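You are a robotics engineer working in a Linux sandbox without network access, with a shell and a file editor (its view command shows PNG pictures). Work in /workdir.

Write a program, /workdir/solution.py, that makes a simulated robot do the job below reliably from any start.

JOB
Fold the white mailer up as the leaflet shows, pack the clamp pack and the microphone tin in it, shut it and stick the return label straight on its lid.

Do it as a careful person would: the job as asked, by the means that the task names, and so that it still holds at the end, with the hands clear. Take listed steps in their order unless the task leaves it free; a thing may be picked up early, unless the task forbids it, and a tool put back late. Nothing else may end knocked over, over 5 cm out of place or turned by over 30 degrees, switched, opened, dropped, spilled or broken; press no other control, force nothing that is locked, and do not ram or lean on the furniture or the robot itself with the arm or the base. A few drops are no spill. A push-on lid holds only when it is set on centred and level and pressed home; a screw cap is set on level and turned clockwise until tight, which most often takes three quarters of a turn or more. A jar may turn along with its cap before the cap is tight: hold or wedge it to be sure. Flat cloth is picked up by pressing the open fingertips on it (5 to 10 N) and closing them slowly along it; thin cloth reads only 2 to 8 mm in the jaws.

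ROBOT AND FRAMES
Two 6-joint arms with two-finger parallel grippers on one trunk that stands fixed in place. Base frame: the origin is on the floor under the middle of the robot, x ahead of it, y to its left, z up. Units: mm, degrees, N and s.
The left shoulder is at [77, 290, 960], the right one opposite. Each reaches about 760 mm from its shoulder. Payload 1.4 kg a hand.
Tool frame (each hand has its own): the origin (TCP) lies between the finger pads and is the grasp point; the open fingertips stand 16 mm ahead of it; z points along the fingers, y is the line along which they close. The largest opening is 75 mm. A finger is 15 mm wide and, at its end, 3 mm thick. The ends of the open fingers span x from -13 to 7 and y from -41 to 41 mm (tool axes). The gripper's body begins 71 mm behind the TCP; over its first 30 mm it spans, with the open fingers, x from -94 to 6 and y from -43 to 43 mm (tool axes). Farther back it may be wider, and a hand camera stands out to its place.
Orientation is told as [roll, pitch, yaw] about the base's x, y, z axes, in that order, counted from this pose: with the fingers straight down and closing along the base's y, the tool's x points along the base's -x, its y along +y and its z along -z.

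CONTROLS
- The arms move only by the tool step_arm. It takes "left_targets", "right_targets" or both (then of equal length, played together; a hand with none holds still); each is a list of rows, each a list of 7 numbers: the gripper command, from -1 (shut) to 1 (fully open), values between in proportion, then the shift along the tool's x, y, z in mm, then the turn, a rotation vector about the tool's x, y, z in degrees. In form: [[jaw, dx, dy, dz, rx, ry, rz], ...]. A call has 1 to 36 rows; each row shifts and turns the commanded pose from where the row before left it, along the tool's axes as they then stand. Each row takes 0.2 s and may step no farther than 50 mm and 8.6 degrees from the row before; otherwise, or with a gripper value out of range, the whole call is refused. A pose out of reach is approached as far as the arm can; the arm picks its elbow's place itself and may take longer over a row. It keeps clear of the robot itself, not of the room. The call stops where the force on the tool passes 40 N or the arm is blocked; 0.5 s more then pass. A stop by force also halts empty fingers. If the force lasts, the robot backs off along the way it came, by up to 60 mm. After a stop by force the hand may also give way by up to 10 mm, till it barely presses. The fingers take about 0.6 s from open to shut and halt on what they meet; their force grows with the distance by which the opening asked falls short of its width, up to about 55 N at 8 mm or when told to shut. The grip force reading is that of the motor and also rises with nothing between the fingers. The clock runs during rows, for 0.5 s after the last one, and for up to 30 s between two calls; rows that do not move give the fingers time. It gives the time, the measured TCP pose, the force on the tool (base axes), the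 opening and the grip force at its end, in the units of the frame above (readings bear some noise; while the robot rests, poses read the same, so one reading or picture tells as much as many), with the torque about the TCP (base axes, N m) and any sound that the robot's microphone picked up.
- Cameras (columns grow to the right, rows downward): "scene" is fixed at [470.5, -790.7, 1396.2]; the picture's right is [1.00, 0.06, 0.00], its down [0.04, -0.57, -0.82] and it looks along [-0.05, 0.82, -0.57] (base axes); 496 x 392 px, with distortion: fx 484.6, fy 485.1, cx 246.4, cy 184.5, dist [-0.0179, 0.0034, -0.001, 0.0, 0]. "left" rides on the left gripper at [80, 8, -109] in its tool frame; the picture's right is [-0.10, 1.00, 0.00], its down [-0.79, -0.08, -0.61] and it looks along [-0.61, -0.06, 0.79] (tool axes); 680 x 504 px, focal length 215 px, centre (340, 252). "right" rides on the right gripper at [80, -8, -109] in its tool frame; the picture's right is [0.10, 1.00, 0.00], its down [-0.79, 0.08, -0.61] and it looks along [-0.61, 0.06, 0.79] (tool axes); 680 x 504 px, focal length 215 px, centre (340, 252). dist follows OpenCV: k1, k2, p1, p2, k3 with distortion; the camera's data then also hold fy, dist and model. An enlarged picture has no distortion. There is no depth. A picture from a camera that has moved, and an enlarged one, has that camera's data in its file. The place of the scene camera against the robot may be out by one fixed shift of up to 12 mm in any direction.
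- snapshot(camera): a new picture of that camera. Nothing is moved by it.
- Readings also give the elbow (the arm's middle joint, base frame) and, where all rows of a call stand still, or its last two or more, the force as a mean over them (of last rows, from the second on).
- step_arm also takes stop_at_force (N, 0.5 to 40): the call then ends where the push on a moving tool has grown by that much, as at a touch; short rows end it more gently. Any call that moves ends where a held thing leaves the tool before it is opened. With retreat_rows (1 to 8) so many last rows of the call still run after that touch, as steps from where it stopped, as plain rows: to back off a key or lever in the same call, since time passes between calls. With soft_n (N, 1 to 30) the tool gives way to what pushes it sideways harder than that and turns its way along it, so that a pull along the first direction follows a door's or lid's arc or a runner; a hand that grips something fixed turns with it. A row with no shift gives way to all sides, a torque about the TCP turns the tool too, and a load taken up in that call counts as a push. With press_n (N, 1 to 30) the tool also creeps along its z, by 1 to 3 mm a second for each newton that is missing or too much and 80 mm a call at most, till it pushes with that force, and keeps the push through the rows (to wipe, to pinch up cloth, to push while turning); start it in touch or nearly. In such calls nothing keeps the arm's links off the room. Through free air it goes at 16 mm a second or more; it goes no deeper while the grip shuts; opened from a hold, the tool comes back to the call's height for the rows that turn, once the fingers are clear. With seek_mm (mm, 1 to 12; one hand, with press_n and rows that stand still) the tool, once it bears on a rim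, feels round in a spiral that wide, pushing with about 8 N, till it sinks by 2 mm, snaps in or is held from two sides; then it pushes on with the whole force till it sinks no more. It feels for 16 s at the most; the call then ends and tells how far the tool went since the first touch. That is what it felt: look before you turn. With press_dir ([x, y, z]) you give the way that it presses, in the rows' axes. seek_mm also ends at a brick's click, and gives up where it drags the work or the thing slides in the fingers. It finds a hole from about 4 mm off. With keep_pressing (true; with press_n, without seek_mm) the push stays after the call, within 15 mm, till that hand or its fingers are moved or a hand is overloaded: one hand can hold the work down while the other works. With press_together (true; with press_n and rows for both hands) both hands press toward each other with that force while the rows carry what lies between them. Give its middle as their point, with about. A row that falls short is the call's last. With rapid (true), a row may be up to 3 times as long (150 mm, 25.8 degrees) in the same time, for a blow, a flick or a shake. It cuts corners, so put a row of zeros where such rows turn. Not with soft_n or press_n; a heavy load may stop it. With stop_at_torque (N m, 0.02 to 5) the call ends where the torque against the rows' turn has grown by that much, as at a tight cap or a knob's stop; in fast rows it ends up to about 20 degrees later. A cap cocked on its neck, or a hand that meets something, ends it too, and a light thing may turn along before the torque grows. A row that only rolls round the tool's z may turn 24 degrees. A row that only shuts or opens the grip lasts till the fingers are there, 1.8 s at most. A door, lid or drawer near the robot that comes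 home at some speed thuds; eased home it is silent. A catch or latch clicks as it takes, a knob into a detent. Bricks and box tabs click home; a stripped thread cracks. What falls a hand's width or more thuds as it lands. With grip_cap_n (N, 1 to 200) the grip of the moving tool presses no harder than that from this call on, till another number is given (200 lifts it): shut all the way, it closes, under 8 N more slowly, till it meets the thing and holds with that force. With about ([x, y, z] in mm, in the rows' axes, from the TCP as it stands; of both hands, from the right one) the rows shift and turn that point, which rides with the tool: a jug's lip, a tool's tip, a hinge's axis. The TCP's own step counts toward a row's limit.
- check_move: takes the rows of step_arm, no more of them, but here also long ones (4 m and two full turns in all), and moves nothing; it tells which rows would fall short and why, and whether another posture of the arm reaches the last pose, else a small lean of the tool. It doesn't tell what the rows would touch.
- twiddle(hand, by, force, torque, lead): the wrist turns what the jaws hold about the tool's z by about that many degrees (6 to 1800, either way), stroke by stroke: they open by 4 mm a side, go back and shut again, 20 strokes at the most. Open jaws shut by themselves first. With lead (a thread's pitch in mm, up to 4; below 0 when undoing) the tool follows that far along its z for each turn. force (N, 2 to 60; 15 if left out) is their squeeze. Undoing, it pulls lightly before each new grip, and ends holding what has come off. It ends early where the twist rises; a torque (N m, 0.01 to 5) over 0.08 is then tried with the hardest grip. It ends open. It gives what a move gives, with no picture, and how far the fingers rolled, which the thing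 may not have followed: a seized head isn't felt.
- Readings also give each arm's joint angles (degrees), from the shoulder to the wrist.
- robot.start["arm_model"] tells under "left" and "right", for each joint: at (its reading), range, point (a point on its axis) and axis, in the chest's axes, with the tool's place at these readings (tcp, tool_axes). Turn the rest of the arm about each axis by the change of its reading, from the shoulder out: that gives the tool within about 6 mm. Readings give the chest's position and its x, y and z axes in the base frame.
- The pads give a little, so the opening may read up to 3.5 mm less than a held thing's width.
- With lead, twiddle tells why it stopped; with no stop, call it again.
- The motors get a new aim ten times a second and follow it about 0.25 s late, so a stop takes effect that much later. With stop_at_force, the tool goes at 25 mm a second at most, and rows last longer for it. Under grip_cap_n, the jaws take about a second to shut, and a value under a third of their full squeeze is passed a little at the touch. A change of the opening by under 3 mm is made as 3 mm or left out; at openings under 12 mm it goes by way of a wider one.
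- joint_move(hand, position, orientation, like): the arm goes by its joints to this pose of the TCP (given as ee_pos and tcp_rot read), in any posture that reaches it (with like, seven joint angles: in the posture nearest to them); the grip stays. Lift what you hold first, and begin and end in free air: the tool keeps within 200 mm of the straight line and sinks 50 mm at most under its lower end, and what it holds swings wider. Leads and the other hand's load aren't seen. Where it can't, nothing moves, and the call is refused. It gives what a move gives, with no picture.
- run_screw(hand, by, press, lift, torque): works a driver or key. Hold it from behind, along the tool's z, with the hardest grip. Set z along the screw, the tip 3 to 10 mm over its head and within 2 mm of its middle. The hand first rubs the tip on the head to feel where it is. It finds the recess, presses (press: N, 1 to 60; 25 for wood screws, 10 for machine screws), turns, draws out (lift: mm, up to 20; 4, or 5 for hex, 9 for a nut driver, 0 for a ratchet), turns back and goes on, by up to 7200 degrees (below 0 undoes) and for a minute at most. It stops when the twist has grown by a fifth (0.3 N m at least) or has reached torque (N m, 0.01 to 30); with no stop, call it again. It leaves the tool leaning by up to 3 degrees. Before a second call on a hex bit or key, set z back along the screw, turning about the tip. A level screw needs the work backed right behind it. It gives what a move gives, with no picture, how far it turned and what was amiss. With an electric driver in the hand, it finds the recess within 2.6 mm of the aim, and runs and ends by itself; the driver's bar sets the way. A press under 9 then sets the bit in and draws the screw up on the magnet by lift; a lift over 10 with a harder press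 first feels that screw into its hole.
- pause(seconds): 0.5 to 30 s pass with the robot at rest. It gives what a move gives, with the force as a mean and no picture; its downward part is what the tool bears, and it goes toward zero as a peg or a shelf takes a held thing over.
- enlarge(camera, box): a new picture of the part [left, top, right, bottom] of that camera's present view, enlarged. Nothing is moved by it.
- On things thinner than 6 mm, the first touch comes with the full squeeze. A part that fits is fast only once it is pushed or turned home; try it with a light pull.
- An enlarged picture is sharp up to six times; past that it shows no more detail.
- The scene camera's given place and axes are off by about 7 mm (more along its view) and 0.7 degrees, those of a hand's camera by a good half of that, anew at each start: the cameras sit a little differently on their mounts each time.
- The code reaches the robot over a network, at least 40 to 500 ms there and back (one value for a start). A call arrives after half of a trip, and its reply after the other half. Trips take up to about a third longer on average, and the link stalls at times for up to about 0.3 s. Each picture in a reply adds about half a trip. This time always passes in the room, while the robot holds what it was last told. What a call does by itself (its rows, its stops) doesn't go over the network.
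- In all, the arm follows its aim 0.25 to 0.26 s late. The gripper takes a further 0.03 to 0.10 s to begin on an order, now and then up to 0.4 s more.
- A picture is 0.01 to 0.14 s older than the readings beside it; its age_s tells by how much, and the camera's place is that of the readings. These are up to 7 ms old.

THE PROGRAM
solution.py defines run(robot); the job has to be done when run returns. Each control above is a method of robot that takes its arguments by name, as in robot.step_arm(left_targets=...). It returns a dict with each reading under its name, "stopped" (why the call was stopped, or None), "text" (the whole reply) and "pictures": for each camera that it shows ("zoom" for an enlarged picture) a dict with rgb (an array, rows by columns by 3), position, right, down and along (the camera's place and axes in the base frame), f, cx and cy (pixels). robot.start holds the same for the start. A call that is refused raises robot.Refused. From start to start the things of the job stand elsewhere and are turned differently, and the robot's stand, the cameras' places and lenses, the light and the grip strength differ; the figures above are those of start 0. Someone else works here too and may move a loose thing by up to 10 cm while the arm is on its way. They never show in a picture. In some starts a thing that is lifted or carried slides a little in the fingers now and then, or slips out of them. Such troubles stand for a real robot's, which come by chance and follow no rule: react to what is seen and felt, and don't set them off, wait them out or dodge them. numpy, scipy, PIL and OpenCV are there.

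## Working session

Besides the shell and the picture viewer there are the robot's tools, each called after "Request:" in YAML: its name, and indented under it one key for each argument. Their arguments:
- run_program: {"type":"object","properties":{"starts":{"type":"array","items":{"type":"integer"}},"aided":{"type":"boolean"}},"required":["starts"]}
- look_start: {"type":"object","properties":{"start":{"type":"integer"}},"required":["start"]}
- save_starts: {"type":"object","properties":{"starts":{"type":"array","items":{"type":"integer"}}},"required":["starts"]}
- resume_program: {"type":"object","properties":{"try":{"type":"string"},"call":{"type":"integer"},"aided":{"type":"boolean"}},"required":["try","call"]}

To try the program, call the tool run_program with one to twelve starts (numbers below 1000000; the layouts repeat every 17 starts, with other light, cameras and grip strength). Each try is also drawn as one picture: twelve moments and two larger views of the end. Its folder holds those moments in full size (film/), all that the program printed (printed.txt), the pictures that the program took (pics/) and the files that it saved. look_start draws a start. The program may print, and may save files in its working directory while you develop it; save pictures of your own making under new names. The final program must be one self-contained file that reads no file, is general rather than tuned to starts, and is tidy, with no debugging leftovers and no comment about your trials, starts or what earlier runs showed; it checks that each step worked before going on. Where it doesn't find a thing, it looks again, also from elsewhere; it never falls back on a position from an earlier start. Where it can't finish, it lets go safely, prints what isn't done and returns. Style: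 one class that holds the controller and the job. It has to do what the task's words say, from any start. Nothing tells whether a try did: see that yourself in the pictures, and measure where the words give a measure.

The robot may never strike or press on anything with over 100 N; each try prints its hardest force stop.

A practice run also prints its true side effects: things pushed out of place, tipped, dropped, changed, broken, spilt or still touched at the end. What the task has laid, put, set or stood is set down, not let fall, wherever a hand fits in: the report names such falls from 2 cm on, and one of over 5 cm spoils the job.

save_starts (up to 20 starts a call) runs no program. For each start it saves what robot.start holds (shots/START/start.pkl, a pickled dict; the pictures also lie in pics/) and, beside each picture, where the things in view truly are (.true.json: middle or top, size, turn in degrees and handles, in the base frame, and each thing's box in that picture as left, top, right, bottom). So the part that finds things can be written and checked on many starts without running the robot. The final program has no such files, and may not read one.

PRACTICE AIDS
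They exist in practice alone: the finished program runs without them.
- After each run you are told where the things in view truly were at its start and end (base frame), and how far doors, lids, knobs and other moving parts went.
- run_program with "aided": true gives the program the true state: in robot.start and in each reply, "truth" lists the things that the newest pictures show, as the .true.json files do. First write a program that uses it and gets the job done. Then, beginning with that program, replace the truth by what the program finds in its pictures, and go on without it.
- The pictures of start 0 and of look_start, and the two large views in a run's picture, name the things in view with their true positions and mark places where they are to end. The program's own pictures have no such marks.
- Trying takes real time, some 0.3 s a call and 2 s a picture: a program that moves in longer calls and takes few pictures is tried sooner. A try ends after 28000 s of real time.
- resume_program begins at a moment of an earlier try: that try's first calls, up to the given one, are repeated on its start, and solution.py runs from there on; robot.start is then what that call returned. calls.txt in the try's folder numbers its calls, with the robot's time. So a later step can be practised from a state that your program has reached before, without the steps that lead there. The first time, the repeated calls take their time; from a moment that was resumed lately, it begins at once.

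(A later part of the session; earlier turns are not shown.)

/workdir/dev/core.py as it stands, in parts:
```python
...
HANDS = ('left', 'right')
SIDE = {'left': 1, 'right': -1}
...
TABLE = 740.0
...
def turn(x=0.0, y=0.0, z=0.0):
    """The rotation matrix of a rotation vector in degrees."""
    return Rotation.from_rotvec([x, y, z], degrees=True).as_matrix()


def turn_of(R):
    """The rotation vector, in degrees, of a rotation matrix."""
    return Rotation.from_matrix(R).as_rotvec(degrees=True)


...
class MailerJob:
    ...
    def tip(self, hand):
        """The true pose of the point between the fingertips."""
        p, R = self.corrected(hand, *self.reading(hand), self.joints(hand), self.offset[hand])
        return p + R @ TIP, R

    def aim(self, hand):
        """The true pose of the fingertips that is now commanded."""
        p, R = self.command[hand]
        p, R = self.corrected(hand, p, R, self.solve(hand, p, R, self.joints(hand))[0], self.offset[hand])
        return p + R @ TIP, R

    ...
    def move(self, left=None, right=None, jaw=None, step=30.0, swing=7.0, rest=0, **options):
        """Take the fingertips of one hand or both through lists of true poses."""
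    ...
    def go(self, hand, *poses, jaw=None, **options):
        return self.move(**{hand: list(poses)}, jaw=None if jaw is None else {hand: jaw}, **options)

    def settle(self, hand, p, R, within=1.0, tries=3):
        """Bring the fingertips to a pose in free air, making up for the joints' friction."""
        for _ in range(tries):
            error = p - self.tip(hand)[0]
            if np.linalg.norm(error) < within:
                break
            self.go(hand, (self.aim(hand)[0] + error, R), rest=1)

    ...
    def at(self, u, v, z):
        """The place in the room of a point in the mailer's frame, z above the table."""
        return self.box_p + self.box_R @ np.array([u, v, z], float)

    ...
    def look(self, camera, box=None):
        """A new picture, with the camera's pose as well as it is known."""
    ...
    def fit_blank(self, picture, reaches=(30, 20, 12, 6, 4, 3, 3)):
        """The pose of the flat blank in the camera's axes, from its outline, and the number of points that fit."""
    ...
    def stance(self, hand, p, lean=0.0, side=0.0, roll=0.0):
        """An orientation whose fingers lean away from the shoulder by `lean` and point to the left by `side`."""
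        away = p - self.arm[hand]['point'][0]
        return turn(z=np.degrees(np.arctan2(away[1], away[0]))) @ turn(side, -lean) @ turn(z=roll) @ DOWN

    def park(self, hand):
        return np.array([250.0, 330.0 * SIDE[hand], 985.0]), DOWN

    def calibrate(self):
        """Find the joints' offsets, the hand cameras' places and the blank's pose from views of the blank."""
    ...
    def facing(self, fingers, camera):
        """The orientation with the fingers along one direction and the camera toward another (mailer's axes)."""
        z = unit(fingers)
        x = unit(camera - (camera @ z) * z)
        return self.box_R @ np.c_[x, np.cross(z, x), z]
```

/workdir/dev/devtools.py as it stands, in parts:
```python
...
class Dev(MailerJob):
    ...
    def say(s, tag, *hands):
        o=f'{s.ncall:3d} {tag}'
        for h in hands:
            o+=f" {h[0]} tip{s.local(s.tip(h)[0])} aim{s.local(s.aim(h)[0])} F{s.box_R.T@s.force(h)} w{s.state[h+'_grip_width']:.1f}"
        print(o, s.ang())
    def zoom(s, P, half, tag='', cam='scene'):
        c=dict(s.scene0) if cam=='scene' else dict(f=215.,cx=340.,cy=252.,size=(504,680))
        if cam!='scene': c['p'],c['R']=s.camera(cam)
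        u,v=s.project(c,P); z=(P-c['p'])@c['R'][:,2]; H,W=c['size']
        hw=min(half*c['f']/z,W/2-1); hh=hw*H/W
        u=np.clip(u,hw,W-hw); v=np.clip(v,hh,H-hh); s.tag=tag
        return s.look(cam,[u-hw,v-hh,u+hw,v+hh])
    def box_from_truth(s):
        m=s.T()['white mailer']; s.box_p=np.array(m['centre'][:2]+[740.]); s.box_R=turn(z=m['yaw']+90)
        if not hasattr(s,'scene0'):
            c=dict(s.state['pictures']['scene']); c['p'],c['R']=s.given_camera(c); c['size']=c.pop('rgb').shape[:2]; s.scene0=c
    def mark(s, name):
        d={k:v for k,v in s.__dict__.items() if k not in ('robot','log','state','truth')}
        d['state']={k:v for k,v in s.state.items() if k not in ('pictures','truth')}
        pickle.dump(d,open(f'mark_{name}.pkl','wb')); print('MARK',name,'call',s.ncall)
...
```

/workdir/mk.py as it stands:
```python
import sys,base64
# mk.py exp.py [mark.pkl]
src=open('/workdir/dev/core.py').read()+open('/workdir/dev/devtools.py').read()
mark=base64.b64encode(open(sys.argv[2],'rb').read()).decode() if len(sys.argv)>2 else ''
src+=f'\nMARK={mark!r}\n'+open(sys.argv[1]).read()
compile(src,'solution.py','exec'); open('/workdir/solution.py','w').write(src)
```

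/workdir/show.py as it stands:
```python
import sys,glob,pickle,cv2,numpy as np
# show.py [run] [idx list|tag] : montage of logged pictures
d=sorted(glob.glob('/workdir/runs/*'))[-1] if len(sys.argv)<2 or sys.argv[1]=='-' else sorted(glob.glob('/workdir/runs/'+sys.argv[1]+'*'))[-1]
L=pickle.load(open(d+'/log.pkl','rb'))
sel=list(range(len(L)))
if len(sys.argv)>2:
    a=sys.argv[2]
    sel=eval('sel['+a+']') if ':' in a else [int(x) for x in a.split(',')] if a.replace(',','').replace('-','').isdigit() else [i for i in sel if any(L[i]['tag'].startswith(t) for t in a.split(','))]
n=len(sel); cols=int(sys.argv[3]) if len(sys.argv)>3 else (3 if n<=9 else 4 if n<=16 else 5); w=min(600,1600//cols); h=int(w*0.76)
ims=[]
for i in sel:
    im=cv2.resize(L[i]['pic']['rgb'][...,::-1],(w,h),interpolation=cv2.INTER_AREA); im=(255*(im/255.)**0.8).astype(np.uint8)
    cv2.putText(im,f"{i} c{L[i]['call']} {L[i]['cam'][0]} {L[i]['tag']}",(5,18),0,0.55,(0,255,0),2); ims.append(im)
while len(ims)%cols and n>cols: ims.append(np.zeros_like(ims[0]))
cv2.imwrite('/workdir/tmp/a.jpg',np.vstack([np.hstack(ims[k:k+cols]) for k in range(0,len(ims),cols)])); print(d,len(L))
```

Request:
resume_program:
  try: "007_start11"
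  call: 36
  aided: true

```text
start 11: the program ran to its end; ended at 90 s after 23 calls; force stops 0; side effects: ml box is still touched; picture: runs/008_start11/film.png
truly, at the start (base frame, mm): white mailer middle [311.0, -13.0, 741.0], turned -81.0 degrees; clamp pack middle [278.0, 298.0, 752.0], turned -55.0 degrees; white mailer inside top [315.0, -12.0, 743.0], turned -81.0 degrees; microphone tin middle [361.0, 347.0, 752.0], turned -59.0 degrees; return label middle [330.0, -316.0, 815.0], turned -122.0 degrees; white mailer right outer wall middle [328.0, -123.0, 741.0], turned to -0.0 degrees (shut 90.0, open 0.0); white mailer right wall top middle [333.0, -155.0, 741.0], turned to -0.0 degrees (shut 90.0, open 0.0); white mailer right front ear middle [249.0, -126.0, 741.0], turned to -0.0 degrees (shut 90.0, open 0.0); white mailer right back ear middle [404.0, -102.0, 741.0], turned to 0.0 degrees (shut 90.0, open 0.0); white mailer right inner wall middle [338.0, -185.0, 741.0], turned to -0.0 degrees (shut 90.0, open 0.0); white mailer front wall middle [232.0, -25.0, 741.0], turned to 0.0 degrees (shut 90.0, open 0.0); white mailer back wall middle [390.0, 0.0, 741.0], turned to -0.0 degrees (shut 90.0, open 0.0); white mailer left inner wall middle [284.0, 160.0, 741.0], turned to -0.0 degrees (shut 90.0, open 0.0); white mailer left wall top middle [289.0, 130.0, 741.0], turned to -0.0 degrees (shut 90.0, open 0.0); white mailer left outer wall middle [294.0, 98.0, 741.0], turned to -0.0 degrees (shut 90.0, open 0.0); white mailer left back ear middle [373.0, 101.0, 741.0], turned to 0.0 degrees (shut 90.0, open 0.0)
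truly, at the end (base frame, mm): white mailer middle [312.0, -14.0, 741.0], turned -81.0 degrees; clamp pack middle [278.0, 298.0, 752.0], turned -55.0 degrees; white mailer inside top [316.0, -13.0, 743.0], turned -81.0 degrees; microphone tin middle [361.0, 347.0, 752.0], turned -59.0 degrees; return label middle [330.0, -316.0, 815.0], turned -122.0 degrees; white mailer left outer wall middle [295.0, 97.0, 742.0], turned to 0.0 degrees (shut 90.0, open 0.0); white mailer left back ear middle [374.0, 99.0, 742.0], turned to 0.0 degrees (shut 90.0, open 0.0); white mailer back wall middle [391.0, -1.0, 741.0], turned to 0.0 degrees (shut 90.0, open 0.0); white mailer left wall top middle [290.0, 128.0, 742.0], turned to -0.0 degrees (shut 90.0, open 0.0); white mailer right front ear middle [250.0, -127.0, 742.0], turned to -0.0 degrees (shut 90.0, open 0.0); white mailer front wall middle [233.0, -26.0, 742.0], turned to 0.0 degrees (shut 90.0, open 0.0); white mailer left front ear middle [219.0, 75.0, 742.0], turned to 0.0 degrees (shut 90.0, open 0.0); white mailer left inner wall middle [285.0, 159.0, 742.0], turned to -0.0 degrees (shut 90.0, open 0.0); white mailer left lid wing middle [455.0, 102.0, 742.0], turned to 0.0 degrees (shut 90.0, open 0.0); white mailer lid middle [469.0, 10.0, 742.0], turned to -0.0 degrees (shut 90.0, open 0.0); white mailer right outer wall middle [329.0, -124.0, 742.0], turned to -0.0 degrees (shut 90.0, open 0.0)
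truly, parts that move: white mailer right outer wall turns from 90 (shut) to 0 (open) degrees: -0 at the start, -0 to -0 on the way, -0 at the end; white mailer right wall top turns from 90 (shut) to 0 (open) degrees: -0 at the start, -0 to -0 on the way, -0 at the end; white mailer right front ear turns from 90 (shut) to 0 (open) degrees: -0 at the start, -0 to -0 on the way, -0 at the end; white mailer right back ear turns from 90 (shut) to 0 (open) degrees: 0 at the start, 0 to 0 on the way, 0 at the end; white mailer right inner wall turns from 90 (shut) to 0 (open) degrees: -0 at the start, -0 to -0 on the way, -0 at the end; white mailer front wall turns from 90 (shut) to 0 (open) degrees: 0 at the start, 0 to 0 on the way, 0 at the end; white mailer back wall turns from 90 (shut) to 0 (open) degrees: -0 at the start, -0 to -0 on the way, 0 at the end; white mailer left inner wall turns from 90 (shut) to 0 (open) degrees: -0 at the start, -0 to -0 on the way, -0 at the end
1.0] 9 tilt 0
MARK push call 48
   ! 49 right hand out of reach, approached as far as the arm can: row 1 (row 1: the arm would meet the robot's body; short by 24.0 mm and 0.0 degrees)
 49 a5 r tip[-122.   -49.9   71. ] aim[-122.   -49.9   71. ] F[-0.9 -0.4  0.9] w0.0  | box [312.0, -14.0, 741.0] 9 tilt 0
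   ! 50 right hand out of reach, approached as far as the arm can: row 1 (row 1: the arm would meet the robot's body; short by 23.0 mm and 0.0 degrees)
 50 a10 r tip[-122.  -50.   71.] aim[-122.  -50.   71.] F[ 1.8 -0.1  1. ] w0.0  | box [312.0, -14.0, 741.0] 9 tilt 0
   ! 51 right hand out of reach, approached as far as the arm can: row 1 (row 1: the arm would meet the robot's body; short by 22.0 mm and 0.0 degrees)
 51 a15 r tip[-122.   -50.    70.9] aim[-122.   -50.    70.9] F[ 0.1 -0.8  1.4] w0.0  | box [312.0, -14.0, 741.0] 9 tilt 0
   ! 52 right hand out of reach, approached as far as the arm can: row 1 (row 1: the arm would meet the robot's body; short by 21.0 mm and 0.0 degrees)
 52 a20 r tip[-122.   -50.    70.9] aim[-122.   -50.    70.9] F[ 0.3 -0.2  1.4] w0.0  | box [312.0, -14.0, 741.0] 9 tilt 0
   ! 53 right hand out of reach, approached as far as the arm can: row 1 (row 1: the arm would meet the robot's body; short by 28.0 mm and 0.0 degrees)
 53 a30 r tip[-121.7  -49.5   70.1] aim[-121.7  -49.5   70.1] F[ 0.5 -0.5  1.3] w0.0  | box [312.0, -14.0, 741.0] 9 tilt 0
   ! 54 right hand out of reach, approached as far as the arm can: row 1 (row 1: the arm would meet the robot's body; short by 27.0 mm and 0.0 degrees)
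 54 a40 r tip[-120.8  -49.7   68.9] aim[-120.8  -49.7   68.9] F[ 0.2 -0.2  1.9] w0.0  | box [312.0, -14.0, 741.0] 9 tilt 0
   ! 55 right hand out of reach, approached as far as the arm can: row 1 (row 1: the arm would meet the robot's body; short by 19.0 mm and 0.0 degrees)
 55 a50 r tip[-114.9  -50.4   64.5] aim[-114.9  -50.4   64.5] F[-1.4  0.6  1.9] w0.0  | box [312.0, -14.0, 741.0] 9 tilt 0
   ! 56 right hand out of reach, approached as far as the arm can: row 1 (row 1: the arm would meet the robot's body; short by 25.0 mm and 0.0 degrees)
 56 a60 r tip[-114.9  -50.5   64.4] aim[-114.9  -50.5   64.4] F[-0.6  0.9  1.1] w0.0  | box [312.0, -14.0, 741.0] 9 tilt 0
   ! 58 right hand out of reach, approached as far as the arm can: row 1 (row 1: the arm would meet the robot's body; short by 15.0 mm and 0.0 degrees)
 58 off r tip[-115.   -50.3   64. ] aim[-115.   -50.3   64. ] F[-0.5  0.2  1.9] w0.0  | box [312.0, -14.0, 741.0] 9 tilt 0
```

```bash
cd /workdir; python3 show.py
```

```text
/workdir/runs/008_start11 3
```

View /workdir/tmp/a.jpg

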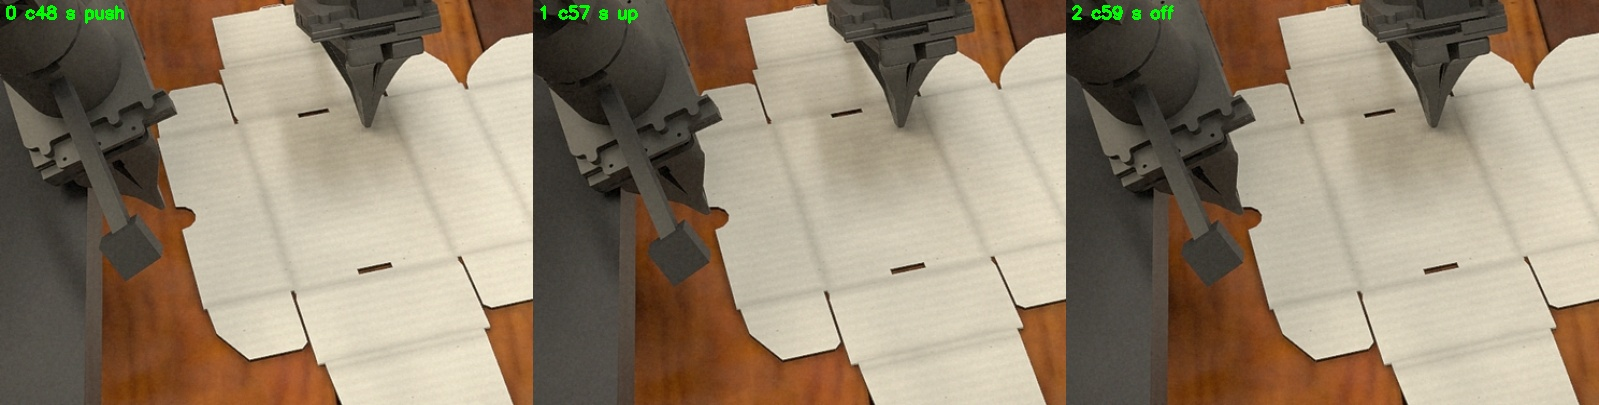

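```bash
cd /workdir
cat >> dev/devtools.py <<'E'
def sd(a): return np.sin(np.radians(a))
def cd(a): return np.cos(np.radians(a))
A=lambda *a: np.array(a,float)
E
cat >> dev/core.py <<'E'

    def refit_blank(self, picture):
        R, t, n = self.fit_blank(picture)
        if n < 50:
            return False
        R, p = picture['R'] @ R, picture['p'] + picture['R'] @ t
        self.box_p, self.box_R = np.r_[p[:2], TABLE], turn(z=np.degrees(np.arctan2(R[1, 0], R[0, 0])))
        return True
E
cat > dev/e6.py <<'E'
def experiment(s):
    s.box_from_truth()
    s.move(left=[s.park('left')],right=[s.park('right')],step=40)
    s.calibrate(); print(s.box_p,turn_of(s.box_R))
    s.mark('cal')
    P={h:s.at(0,90*SIDE[h],0) for h in HANDS}
    R={h:s.stance(h,P[h],22,0,0) for h in HANDS}
    s.move(**{h:[(P[h]+[0,0,60],R[h]),(P[h]+[0,0,12],R[h])] for h in HANDS})
    s.move(**{h:[(P[h]+[0,0,-6],R[h])] for h in HANDS},step=8); s.say('down',*HANDS)
    p0=s.box_p.copy(); a0=turn_of(s.box_R)[2]; p1=A(420,0,740)
    s.move(**{h:[(p0+t*(p1-p0)+turn(z=a0*(1-t))@A(0,90*SIDE[h],-6),R[h]) for t in np.linspace(0,1,9)] for h in HANDS},step=8); 
    s.box_p,s.box_R=p1,np.eye(3); s.zoom(s.at(0,0,0),250,'slid'); s.say('slid',*HANDS)
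    s.move(**{h:[(s.tip(h)[0]+[0,0,5],R[h]),(s.tip(h)[0]+[0,0,100],R[h])] for h in HANDS})
    for h in HANDS: print(s.refit_blank(s.look(h)),s.box_p,turn_of(s.box_R))
    s.zoom(s.at(0,0,0),250,'slid'); s.say('slid'); s.mark('slid')
    s.go('right',s.park('right'))
    p=s.at(25,50,25)
    RL=s.facing([0.2,-0.5,-1],np.array([0,1.,0]))
    s.go('left',(p+[0,0,40],RL),(p,RL),rest=1)
    s.go('left',(s.at(25,50,-12),RL),rest=1); s.say('hold','left')
    R=s.facing([sd(25),0.35,-cd(25)],np.array([0,-1.,0]))
    p=s.at(-122,-50,15)
    s.go('right',(p+[0,0,60],R),(p,R),rest=1); s.settle('right',p,R); s.say('above','right')
    s.go('right',(s.at(-122,-50,-5),R),rest=1); s.say('down','right')
    for u in (-112,-106,-100,-94):
        s.go('right',(s.at(u,-50,-3),R),rest=1); s.say('push','right')
    s.zoom(s.at(-60,0,20),170,'push'); s.mark('push')
    for a in (5,10,15,20,30,40,50,60):
        r=43
        s.go('right',(s.at(-51.4-r*cd(a),-50,1.5+r*sd(a)),R),rest=1); s.say(f'a{a}','right')
    s.zoom(s.at(-60,0,20),170,'up')
    s.go('right',(s.at(-130,-50,60),R),rest=3); s.say('off','right')
    s.zoom(s.at(-60,0,20),170,'off')
E
python3 mk.py dev/e6.py
```

```text
(no output)
```

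Request:
run_program:
  starts: [0]
  aided: true

```text
start 0: the program ran to its end; ended at 99 s after 67 calls; force stops 1, the hardest at 40 N; side effects: ml box is still touched; picture: runs/009_start0/film.png
truly, at the start (base frame, mm): white mailer middle [432.0, -7.0, 741.0], turned -121.0 degrees; clamp pack middle [454.0, 276.0, 752.0], turned -25.0 degrees; white mailer inside top [435.0, -9.0, 743.0], turned -121.0 degrees; microphone tin middle [500.0, 360.0, 752.0], turned -29.0 degrees; return label middle [460.0, -315.0, 815.0], turned -101.0 degrees; white mailer left front ear middle [417.0, 122.0, 741.0], turned to -0.0 degrees (shut 90.0, open 0.0); white mailer front wall middle [364.0, 35.0, 741.0], turned to 0.0 degrees (shut 90.0, open 0.0); white mailer right front ear middle [312.0, -54.0, 741.0], turned to -0.0 degrees (shut 90.0, open 0.0); white mailer right wall top middle [358.0, -130.0, 741.0], turned to -0.0 degrees (shut 90.0, open 0.0); white mailer right inner wall middle [342.0, -156.0, 741.0], turned to -0.0 degrees (shut 90.0, open 0.0); white mailer left outer wall middle [490.0, 89.0, 741.0], turned to -0.0 degrees (shut 90.0, open 0.0); white mailer right outer wall middle [374.0, -103.0, 741.0], turned to -0.0 degrees (shut 90.0, open 0.0); white mailer left wall top middle [506.0, 117.0, 741.0], turned to -0.0 degrees (shut 90.0, open 0.0); white mailer left inner wall middle [522.0, 143.0, 741.0], turned to -0.0 degrees (shut 90.0, open 0.0); white mailer right back ear middle [446.0, -135.0, 741.0], turned to 0.0 degrees (shut 90.0, open 0.0); loan tray middle [477.0, 318.0, 744.0], turned -29.0 degrees
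truly, at the end (base frame, mm): white mailer middle [464.0, 8.0, 742.0], turned -111.0 degrees; clamp pack middle [462.0, 283.0, 752.0], turned -22.0 degrees; white mailer inside top [468.0, 7.0, 743.0], turned -111.0 degrees; microphone tin middle [503.0, 369.0, 752.0], turned -26.0 degrees; return label middle [460.0, -315.0, 815.0], turned -101.0 degrees; white mailer front wall middle [390.0, 36.0, 742.0], turned to 0.0 degrees (shut 90.0, open 0.0); white mailer left outer wall middle [504.0, 113.0, 742.0], turned to 0.0 degrees (shut 90.0, open 0.0); white mailer left front ear middle [427.0, 131.0, 742.0], turned to 0.0 degrees (shut 90.0, open 0.0); white mailer right front ear middle [355.0, -60.0, 742.0], turned to 0.0 degrees (shut 90.0, open 0.0); white mailer left wall top middle [515.0, 143.0, 742.0], turned to 0.0 degrees (shut 90.0, open 0.0); white mailer back wall middle [539.0, -20.0, 741.0], turned to -0.0 degrees (shut 90.0, open 0.0); white mailer left back ear middle [574.0, 76.0, 742.0], turned to 0.0 degrees (shut 90.0, open 0.0); white mailer left inner wall middle [526.0, 172.0, 742.0], turned to -0.0 degrees (shut 90.0, open 0.0); white mailer right outer wall middle [425.0, -97.0, 742.0], turned to 0.0 degrees (shut 90.0, open 0.0); white mailer right wall top middle [414.0, -127.0, 742.0], turned to 0.0 degrees (shut 90.0, open 0.0); white mailer right inner wall middle [403.0, -156.0, 742.0], turned to 0.0 degrees (shut 90.0, open 0.0)
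truly, parts that move: white mailer left front ear turns from 90 (shut) to 0 (open) degrees: -0 at the start, -0 to -0 on the way, 0 at the end; white mailer front wall turns from 90 (shut) to 0 (open) degrees: 0 at the start, 0 to 0 on the way, 0 at the end; white mailer right front ear turns from 90 (shut) to 0 (open) degrees: -0 at the start, -0 to -0 on the way, 0 at the end; white mailer right wall top turns from 90 (shut) to 0 (open) degrees: -0 at the start, -0 to -0 on the way, 0 at the end; white mailer right inner wall turns from 90 (shut) to 0 (open) degrees: -0 at the start, -0 to -0 on the way, 0 at the end; white mailer left outer wall turns from 90 (shut) to 0 (open) degrees: -0 at the start, -0 to -0 on the way, 0 at the end; white mailer right outer wall turns from 90 (shut) to 0 (open) degrees: -0 at the start, -0 to 0.1 on the way, 0 at the end; white mailer left wall top turns from 90 (shut) to 0 (open) degrees: -0 at the start, -0 to -0 on the way, 0 at the end
.1  4.2] w0.0 r tip[  2.1 -86.    4.6] aim[ -0. -90.  -6.] F[1.2 0.  7.3] w0.0  | box [432.0, -7.0, 741.0] -31 tilt 0
 39 slid l tip[22.8 81.9  5.6] aim[-0. 90. -6.] F[1.1 0.5 3.8] w0.0 r tip[-10.1 -85.3   4.4] aim[ -0. -90.  -6.] F[-3.9 -1.9  6. ] w0.0  | box [435.0, 2.0, 741.0] -22 tilt 0
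False [420.   0. 740.] [0. 0. 0.]
False [420.   0. 740.] [0. 0. 0.]
 43 slid  | box [435.0, 2.0, 742.0] -21 tilt 0
MARK slid call 43
 46 hold l tip[32.7 46.1  5.6] aim[ 25.  50. -12.] F[-0.9  0.8  6. ] w0.0  | box [438.0, 1.0, 741.0] -22 tilt 0
 50 above r tip[-123.5  -52.5   13. ] aim[-123.1  -49.5   16.2] F[ 0.4 -0.1 -0.6] w0.0  | box [438.0, 1.0, 741.0] -22 tilt 0
   ! 51 stopped in row 2 (right hand): the force on the tool passed its limit at 40 N (the readings are from after the stop); the commanded pose is now the measured one
 51 down r tip[-121.6  -49.9    7.1] aim[-121.6  -49.9    7.1] F[0.3 0.2 0.9] w0.0  | box [438.0, 1.0, 741.0] -22 tilt 0
 52 push r tip[-110.7  -46.5    5.1] aim[-112.  -50.   -3.] F[-4.9 -1.8  8.9] w0.0  | box [447.0, 4.0, 742.0] -22 tilt 0
 53 push r tip[-102.9  -44.6    5.6] aim[-106.  -50.   -3.] F[-3.8 -2.1  6.4] w0.0  | box [454.0, 6.0, 742.0] -21 tilt 0
 54 push r tip[-97.9 -43.6   5.3] aim[-100.  -50.   -3.] F[-4.5 -1.3  6.9] w0.0  | box [459.0, 7.0, 742.0] -21 tilt 0
 55 push r tip[-91.1 -42.6   5.8] aim[-94. -50.  -3.] F[-3.9 -1.3  4.3] w0.0  | box [464.0, 8.0, 742.0] -21 tilt 0
MARK push call 56
 57 a5 r tip[-91.1 -43.    6.7] aim[-94.2 -50.    5.2] F[-0.6  1.  -0.7] w0.0  | box [464.0, 8.0, 742.0] -21 tilt 0
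 58 a10 r tip[-93.  -47.1   6.2] aim[-93.7 -50.    9. ] F[ 0.8  0.8 -1.4] w0.0  | box [464.0, 8.0, 742.0] -21 tilt 0
 59 a15 r tip[-95.5 -51.4   6.7] aim[-92.9 -50.   12.6] F[ 0.   1.3 -2.3] w0.0  | box [464.0, 8.0, 742.0] -21 tilt 0
 60 a20 r tip[-94.3 -53.2  10.3] aim[-91.8 -50.   16.2] F[-0.5  0.  -2.1] w0.0  | box [464.0, 8.0, 742.0] -21 tilt 0
 61 a30 r tip[-92.1 -53.3  16.5] aim[-88.6 -50.   23. ] F[-0.4  1.5 -4.3] w0.0  | box [464.0, 8.0, 742.0] -21 tilt 0
 62 a40 r tip[-86.9 -52.6  23.7] aim[-84.3 -50.   29.1] F[-0.4 -0.4 -1.9] w0.0  | box [464.0, 8.0, 742.0] -21 tilt 0
 63 a50 r tip[-82.  -53.3  28.1] aim[-79.  -50.   34.4] F[-2.   0.5 -2.1] w0.0  | box [464.0, 8.0, 741.0] -21 tilt 0
 64 a60 r tip[-76.1 -52.6  32.1] aim[-72.9 -50.   38.7] F[-1.  -0.5 -2.5] w0.0  | box [464.0, 8.0, 741.0] -21 tilt 0
 66 off r tip[-128.3  -48.4   56.6] aim[-130.  -50.   60.] F[ 1.4  2.  -1.1] w0.0  | box [464.0, 8.0, 742.0] -21 tilt 0
```

```bash
cd /workdir; python3 show.py - -7:; d=$(ls -d runs/* | tail -1); head -c 2200 $d/printed.txt
```

```text
/workdir/runs/009_start0 23
calibrated on 16 views to 0.6 mm [ 1.  -0.4 -0.2  0.7  0.4  0.6 -0.1 -0.7  1.1 -0.3 -0.5 -0.1 -0.9 -0.2 -0.1  2.4  0.1 -2.5  3.2 -2.3 -4.9  0.  -0.1 -0.2 -2.  -5.4 -0.9]
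[430.  -12.4 740. ] [  0.    0.  -31.9]
MARK cal call 35
 37 down l tip[ 4.2 90.3  5.3] aim[-0. 90. -6.] F[-0.8 -0.1  4.2] w0.0 r tip[  2.1 -86.    4.6] aim[ -0. -90.  -6.] F[1.2 0.  7.3] w0.0  | box [432.0, -7.0, 741.0] -31 tilt 0
 39 slid l tip[22.8 81.9  5.6] aim[-0. 90. -6.] F[1.1 0.5 3.8] w0.0 r tip[-10.1 -85.3   4.4] aim[ -0. -90.  -6.] F[-3.9 -1.9  6. ] w0.0  | box [435.0, 2.0, 741.0] -22 tilt 0
False [420.   0. 740.] [0. 0. 0.]
False [420.   0. 740.] [0. 0. 0.]
 43 slid  | box [435.0, 2.0, 742.0] -21 tilt 0
MARK slid call 43
 46 hold l tip[32.7 46.1  5.6] aim[ 25.  50. -12.] F[-0.9  0.8  6. ] w0.0  | box [438.0, 1.0, 741.0] -22 tilt 0
 50 above r tip[-123.5  -52.5   13. ] aim[-123.1  -49.5   16.2] F[ 0.4 -0.1 -0.6] w0.0  | box [438.0, 1.0, 741.0] -22 tilt 0
   ! 51 stopped in row 2 (right hand): the force on the tool passed its limit at 40 N (the readings are from after the stop); the commanded pose is now the measured one
 51 down r tip[-121.6  -49.9    7.1] aim[-121.6  -49.9    7.1] F[0.3 0.2 0.9] w0.0  | box [438.0, 1.0, 741.0] -22 tilt 0
 52 push r tip[-110.7  -46.5    5.1] aim[-112.  -50.   -3.] F[-4.9 -1.8  8.9] w0.0  | box [447.0, 4.0, 742.0] -22 tilt 0
 53 push r tip[-102.9  -44.6    5.6] aim[-106.  -50.   -3.] F[-3.8 -2.1  6.4] w0.0  | box [454.0, 6.0, 742.0] -21 tilt 0
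 54 push r tip[-97.9 -43.6   5.3] aim[-100.  -50.   -3.] F[-4.5 -1.3  6.9] w0.0  | box [459.0, 7.0, 742.0] -21 tilt 0
 55 push r tip[-91.1 -42.6   5.8] aim[-94. -50.  -3.] F[-3.9 -1.3  4.3] w0.0  | box [464.0, 8.0, 742.0] -21 tilt 0
MARK push call 56
 57 a5 r tip[-91.1 -43.    6.7] aim[-94.2 -50.    5.2] F[-0.6  1.  -0.7] w0.0  | box [464.0, 8.0, 742.0] -21 tilt 0
 58 a10 r tip[-93.  -47.1   6.2] aim[-93.7 -50.    9. ] F[ 0.8  0.8 -1.4] w0.0  | box [464.0, 8.0, 742.0] -21 tilt 0
 59 a15 r tip[-95.5 -51.4   6.7] aim[-92.9 -50.   12.6] F[ 0.   1.3 -2.3] w0.0  | box [464.0, 8.0, 742.0] -21 tilt 0
 60 a20 r tip[-94.3 -53.2  10.3] aim[-91.8 -50.   16.2] F[-0.5  0.  -2.1] w0.0  | box [464.0, 8.0, 742.0] -21 tilt 0
 61 
```

View /workdir/tmp/a.jpg

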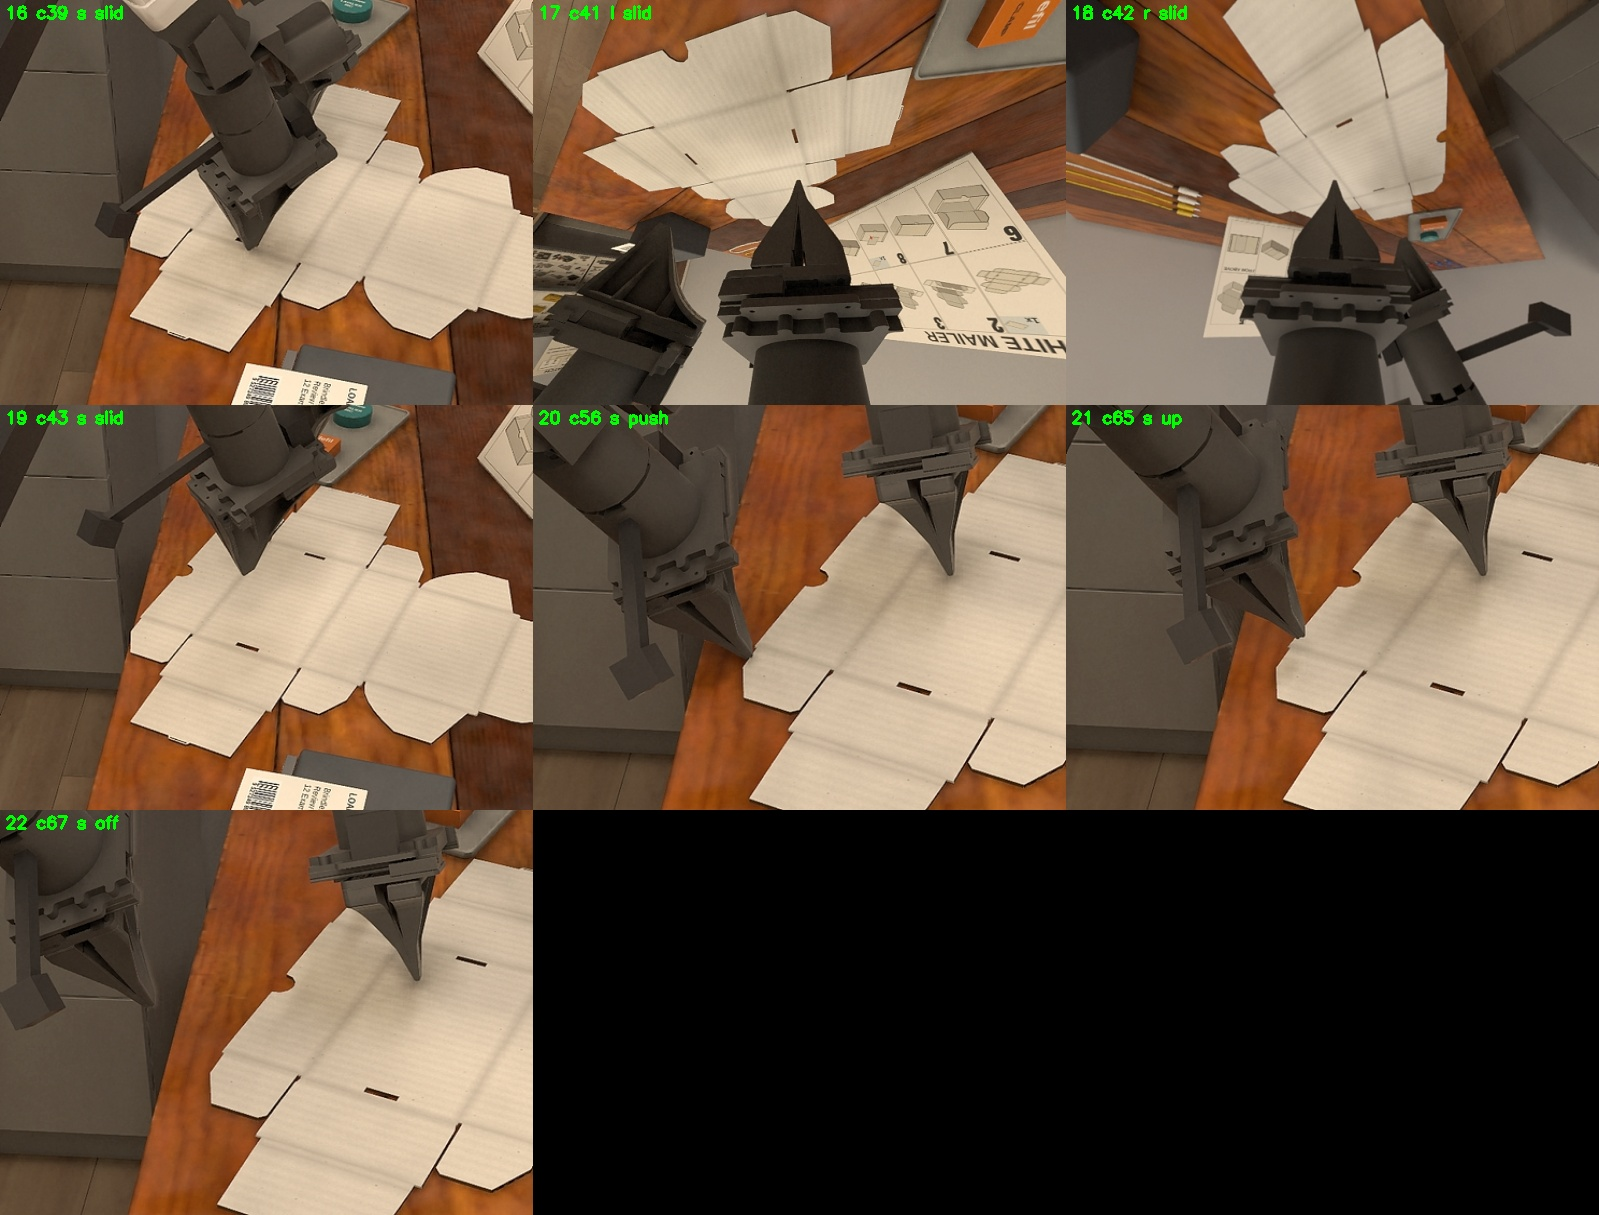

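```bash
cd /workdir; cp runs/009_start0/mark_cal.pkl tmp/cal0.pkl; cat > dev/e7.py <<'E'
def experiment(s):
    s.zoom(s.at(-40,0,0),200,'start')
    h='right'
    for lean,side,jaw in ((20,0,0),(0,0,0)):
        p=s.at(0,-20,0); R=s.stance(h,p,lean,side,0)
        s.go(h,(p+[0,0,60],R),(p+[0,0,14],R),jaw=jaw)
        s.go(h,(p+[0,0,-8],R),step=4); s.say('down',h)
        for d in (10,20,30,40,20,0,-20):
            s.go(h,(p+[0,-d,-8],R),step=4,rest=1); s.say(f'drag {s.tip(h)[0][:2]}',h)
        s.go(h,(s.tip(h)[0]+[0,0,5],R),(s.tip(h)[0]+[0,0,80],R))
    print(s.refit_blank(s.look(h)),s.box_p,turn_of(s.box_R))
    s.go('right',s.park('right'))
    p=s.at(25,50,14)
    RL=s.facing([0.2,-0.3,-1],np.array([0,1.,0]))
    s.go('left',(p+[0,0,40],RL),(p,RL),rest=1)
    s.go('left',(s.at(25,50,-20),RL),step=4); s.say('hold','left')
    s.mark('hold')
E
python3 mk.py dev/e7.py tmp/cal0.pkl; cat > out.sh <<'E'
d=$(ls -d /workdir/runs/* | tail -1); python3 -c "
import sys
t=open('$d/printed.txt').read()
print(t[:-2000] if len(t)>2000 else '')"
E
```

```text
(no output)
```

Request:
resume_program:
  try: "009_start0"
  call: 35
  aided: true

```text
start 0: the program ran to its end; ended at 103 s after 25 calls; force stops 0; side effects: ml box is still touched; picture: runs/010_start0/film.png
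truly, at the start (base frame, mm): white mailer middle [432.0, -7.0, 741.0], turned -121.0 degrees; clamp pack middle [454.0, 276.0, 752.0], turned -25.0 degrees; white mailer inside top [435.0, -9.0, 743.0], turned -121.0 degrees; microphone tin middle [500.0, 360.0, 752.0], turned -29.0 degrees; return label middle [460.0, -315.0, 815.0], turned -101.0 degrees; white mailer left front ear middle [417.0, 122.0, 741.0], turned to -0.0 degrees (shut 90.0, open 0.0); white mailer front wall middle [364.0, 35.0, 741.0], turned to 0.0 degrees (shut 90.0, open 0.0); white mailer right front ear middle [312.0, -54.0, 741.0], turned to -0.0 degrees (shut 90.0, open 0.0); white mailer right wall top middle [358.0, -130.0, 741.0], turned to -0.0 degrees (shut 90.0, open 0.0); white mailer right inner wall middle [342.0, -156.0, 741.0], turned to -0.0 degrees (shut 90.0, open 0.0); white mailer left outer wall middle [490.0, 89.0, 741.0], turned to -0.0 degrees (shut 90.0, open 0.0); white mailer right outer wall middle [374.0, -103.0, 741.0], turned to -0.0 degrees (shut 90.0, open 0.0); white mailer left wall top middle [506.0, 117.0, 741.0], turned to -0.0 degrees (shut 90.0, open 0.0); white mailer left inner wall middle [522.0, 143.0, 741.0], turned to -0.0 degrees (shut 90.0, open 0.0); white mailer right back ear middle [446.0, -135.0, 741.0], turned to 0.0 degrees (shut 90.0, open 0.0); loan tray middle [477.0, 318.0, 744.0], turned -29.0 degrees
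truly, at the end (base frame, mm): white mailer middle [443.0, 5.0, 741.0], turned -122.0 degrees; clamp pack middle [454.0, 276.0, 752.0], turned -25.0 degrees; white mailer inside top [446.0, 2.0, 743.0], turned -122.0 degrees; microphone tin middle [500.0, 360.0, 752.0], turned -29.0 degrees; return label middle [460.0, -315.0, 815.0], turned -101.0 degrees; white mailer left outer wall middle [502.0, 100.0, 742.0], turned to 0.0 degrees (shut 90.0, open 0.0); white mailer left back ear middle [564.0, 50.0, 742.0], turned to 0.0 degrees (shut 90.0, open 0.0); white mailer back wall middle [511.0, -38.0, 741.0], turned to 0.0 degrees (shut 90.0, open 0.0); white mailer left wall top middle [519.0, 127.0, 742.0], turned to 0.0 degrees (shut 90.0, open 0.0); white mailer left front ear middle [430.0, 133.0, 742.0], turned to 0.0 degrees (shut 90.0, open 0.0); white mailer front wall middle [375.0, 47.0, 742.0], turned to 0.0 degrees (shut 90.0, open 0.0); white mailer left inner wall middle [535.0, 153.0, 742.0], turned to -0.0 degrees (shut 90.0, open 0.0); white mailer left lid wing middle [627.0, 0.0, 742.0], turned to 0.0 degrees (shut 90.0, open 0.0); white mailer lid middle [578.0, -79.0, 742.0], turned to 0.0 degrees (shut 90.0, open 0.0); white mailer right back ear middle [456.0, -124.0, 742.0], turned to 0.0 degrees (shut 90.0, open 0.0); white mailer right outer wall middle [384.0, -91.0, 742.0], turned to 0.0 degrees (shut 90.0, open 0.0)
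truly, parts that move: white mailer left front ear turns from 90 (shut) to 0 (open) degrees: -0 at the start, -0 to -0 on the way, 0 at the end; white mailer front wall turns from 90 (shut) to 0 (open) degrees: 0 at the start, 0 to 0 on the way, 0 at the end; white mailer right front ear turns from 90 (shut) to 0 (open) degrees: -0 at the start, -0 to -0 on the way, 0 at the end; white mailer right wall top turns from 90 (shut) to 0 (open) degrees: -0 at the start, -0 to -0 on the way, -0 at the end; white mailer right inner wall turns from 90 (shut) to 0 (open) degrees: -0 at the start, -0 to -0 on the way, -0 at the end; white mailer left outer wall turns from 90 (shut) to 0 (open) degrees: -0 at the start, -0 to -0 on the way, 0 at the end; white mailer right outer wall turns from 90 (shut) to 0 (open) degrees: -0 at the start, -0 to -0 on the way, 0 at the end; white mailer left wall top turns from 90 (shut) to 0 (open) degrees: -0 at the start, -0 to -0 on the way, 0 at the end
 38 down r tip[  0.3 -18.4   5.1] aim[ -0. -20.  -8.] F[-2.1 -4.4  5.5] w0.0  | box [432.0, -7.0, 741.0] -31 tilt 0
 39 drag [421.2 -29.4] r tip[  1.6 -19.1   5.2] aim[  5.3 -28.5  -8. ] F[-0.4  2.3  6.3] w0.0  | box [432.0, -7.0, 741.0] -31 tilt 0
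 40 drag [421.6 -30.3] r tip[  2.3 -19.6   5.2] aim[ 10.5 -37.   -8. ] F[-1.4  3.5  4.4] w0.0  | box [432.0, -7.0, 741.0] -31 tilt 0
 41 drag [423.7 -33.6] r tip[  5.9 -21.4   5.1] aim[ 15.8 -45.5  -8. ] F[-1.6  3.3  4.5] w0.0  | box [434.0, -9.0, 741.0] -31 tilt 0
 42 drag [428.1 -44.1] r tip[ 15.1 -27.9   5.2] aim[ 21.1 -54.   -8. ] F[-0.8  3.7  2.5] w0.0  | box [437.0, -17.0, 741.0] -30 tilt 0
 43 drag [427.1 -43.2] r tip[ 13.9 -27.7   5. ] aim[ 10.5 -37.   -8. ] F[-0.5 -4.2  5.1] w0.0  | box [438.0, -18.0, 741.0] -30 tilt 0
 44 drag [427.5 -36. ] r tip[ 10.4 -21.4   5.2] aim[ -0. -20.  -8.] F[ 0.7 -4.7  4.6] w0.0  | box [439.0, -14.0, 741.0] -30 tilt 0
 45 drag [430.7 -16.3] r tip[ 2.6 -2.9  5.4] aim[-10.6  -3.   -8. ] F[ 0.5 -6.1  7.1] w0.0  | box [441.0, 1.0, 741.0] -31 tilt 0
 48 down r tip[  1.  -17.1   4. ] aim[ -0. -20.  -8.] F[-1.7 -2.9  3.3] w0.0  | box [441.0, 1.0, 741.0] -31 tilt 0
 49 drag [422.4 -28.4] r tip[  2.  -17.6   3.9] aim[  5.3 -28.5  -8. ] F[0.2 5.9 4.5] w0.0  | box [441.0, 1.0, 741.0] -31 tilt 0
 50 drag [423.1 -31.3] r tip[  4.1 -19.7   3.9] aim[ 10.5 -37.   -8. ] F[-0.8  5.6  3.7] w0.0  | box [442.0, 0.0, 741.0] -31 tilt 0
 51 drag [424.3 -39.8] r tip[  9.6 -26.3   3.7] aim[ 15.8 -45.5  -8. ] F[0.1 5.9 3. ] w0.0  | box [443.0, -7.0, 741.0] -31 tilt 0
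 52 drag [425.  -48.4] r tip[ 14.7 -33.2   3.8] aim[ 21.1 -54.   -8. ] F[0.1 4.9 3.2] w0.0  | box [443.0, -13.0, 741.0] -30 tilt 0
 53 drag [423.6 -45.6] r tip[ 12.2 -31.6   3.8] aim[ 10.5 -37.   -8. ] F[-2.4 -3.4  4.6] w0.0  | box [443.0, -14.0, 741.0] -30 tilt 0
 54 drag [423.1 -38.2] r tip[  7.8 -25.6   3.8] aim[ -0. -20.  -8.] F[-0.  -5.4  3.2] w0.0  | box [443.0, -9.0, 741.0] -31 tilt 0
 55 drag [423.8 -17.7] r tip[-2.4 -7.8  4.3] aim[-10.6  -3.   -8. ] F[-0.9 -4.7  5.2] w0.0  | box [443.0, 5.0, 741.0] -32 tilt 0
True [439.8  -0.8 740. ] [  0.    0.  -32.5]
 60 hold l tip[29.3 51.1  4.5] aim[ 25.  50. -20.] F[-3.1 -0.4  8.3] w0.0  | box [443.0, 5.0, 741.0] -32 tilt 0
MARK hold call 60
```

```bash
cd /workdir; cp runs/010_start0/mark_hold.pkl tmp/hold0.pkl; cat > dev/e8.py <<'E'
def experiment(s):
    s.go('left',(s.at(25,50,-28),s.aim('left')[1]),step=4)
    R=s.facing([sd(30),0.2,-cd(30)],np.array([0,-1.,0]))
    v=-45
    p=s.at(-118,v,12)
    s.go('right',(p+[0,0,60],R),(p,R),rest=1); s.settle('right',p,R); 
    b=s.aim('right')[0]-s.tip('right')[0]; b[2]=0
    s.go('right',(s.at(-118,v,-3)+b,R),step=4); s.say('down','right')
    for u in (-108,-98,-88):
        s.go('right',(s.at(u,v,-3),R),step=4); s.say('push','right')
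    s.zoom(s.at(-80,0,20),130,'push'); s.mark('push')
    for a in (5,10,15,20,30,40,50,60):
        r=37
        s.go('right',(s.at(-51.4-r*cd(a),v,1.5+58*sd(a)),R),step=4); s.say(f'a{a}','right')
    s.zoom(s.at(-60,0,20),170,'up')
    s.go('right',(s.at(-130,v,60),R),rest=3); s.say('off','right')
    s.zoom(s.at(-60,0,20),170,'off')
E
python3 mk.py dev/e8.py tmp/hold0.pkl
```

```text
(no output)
```

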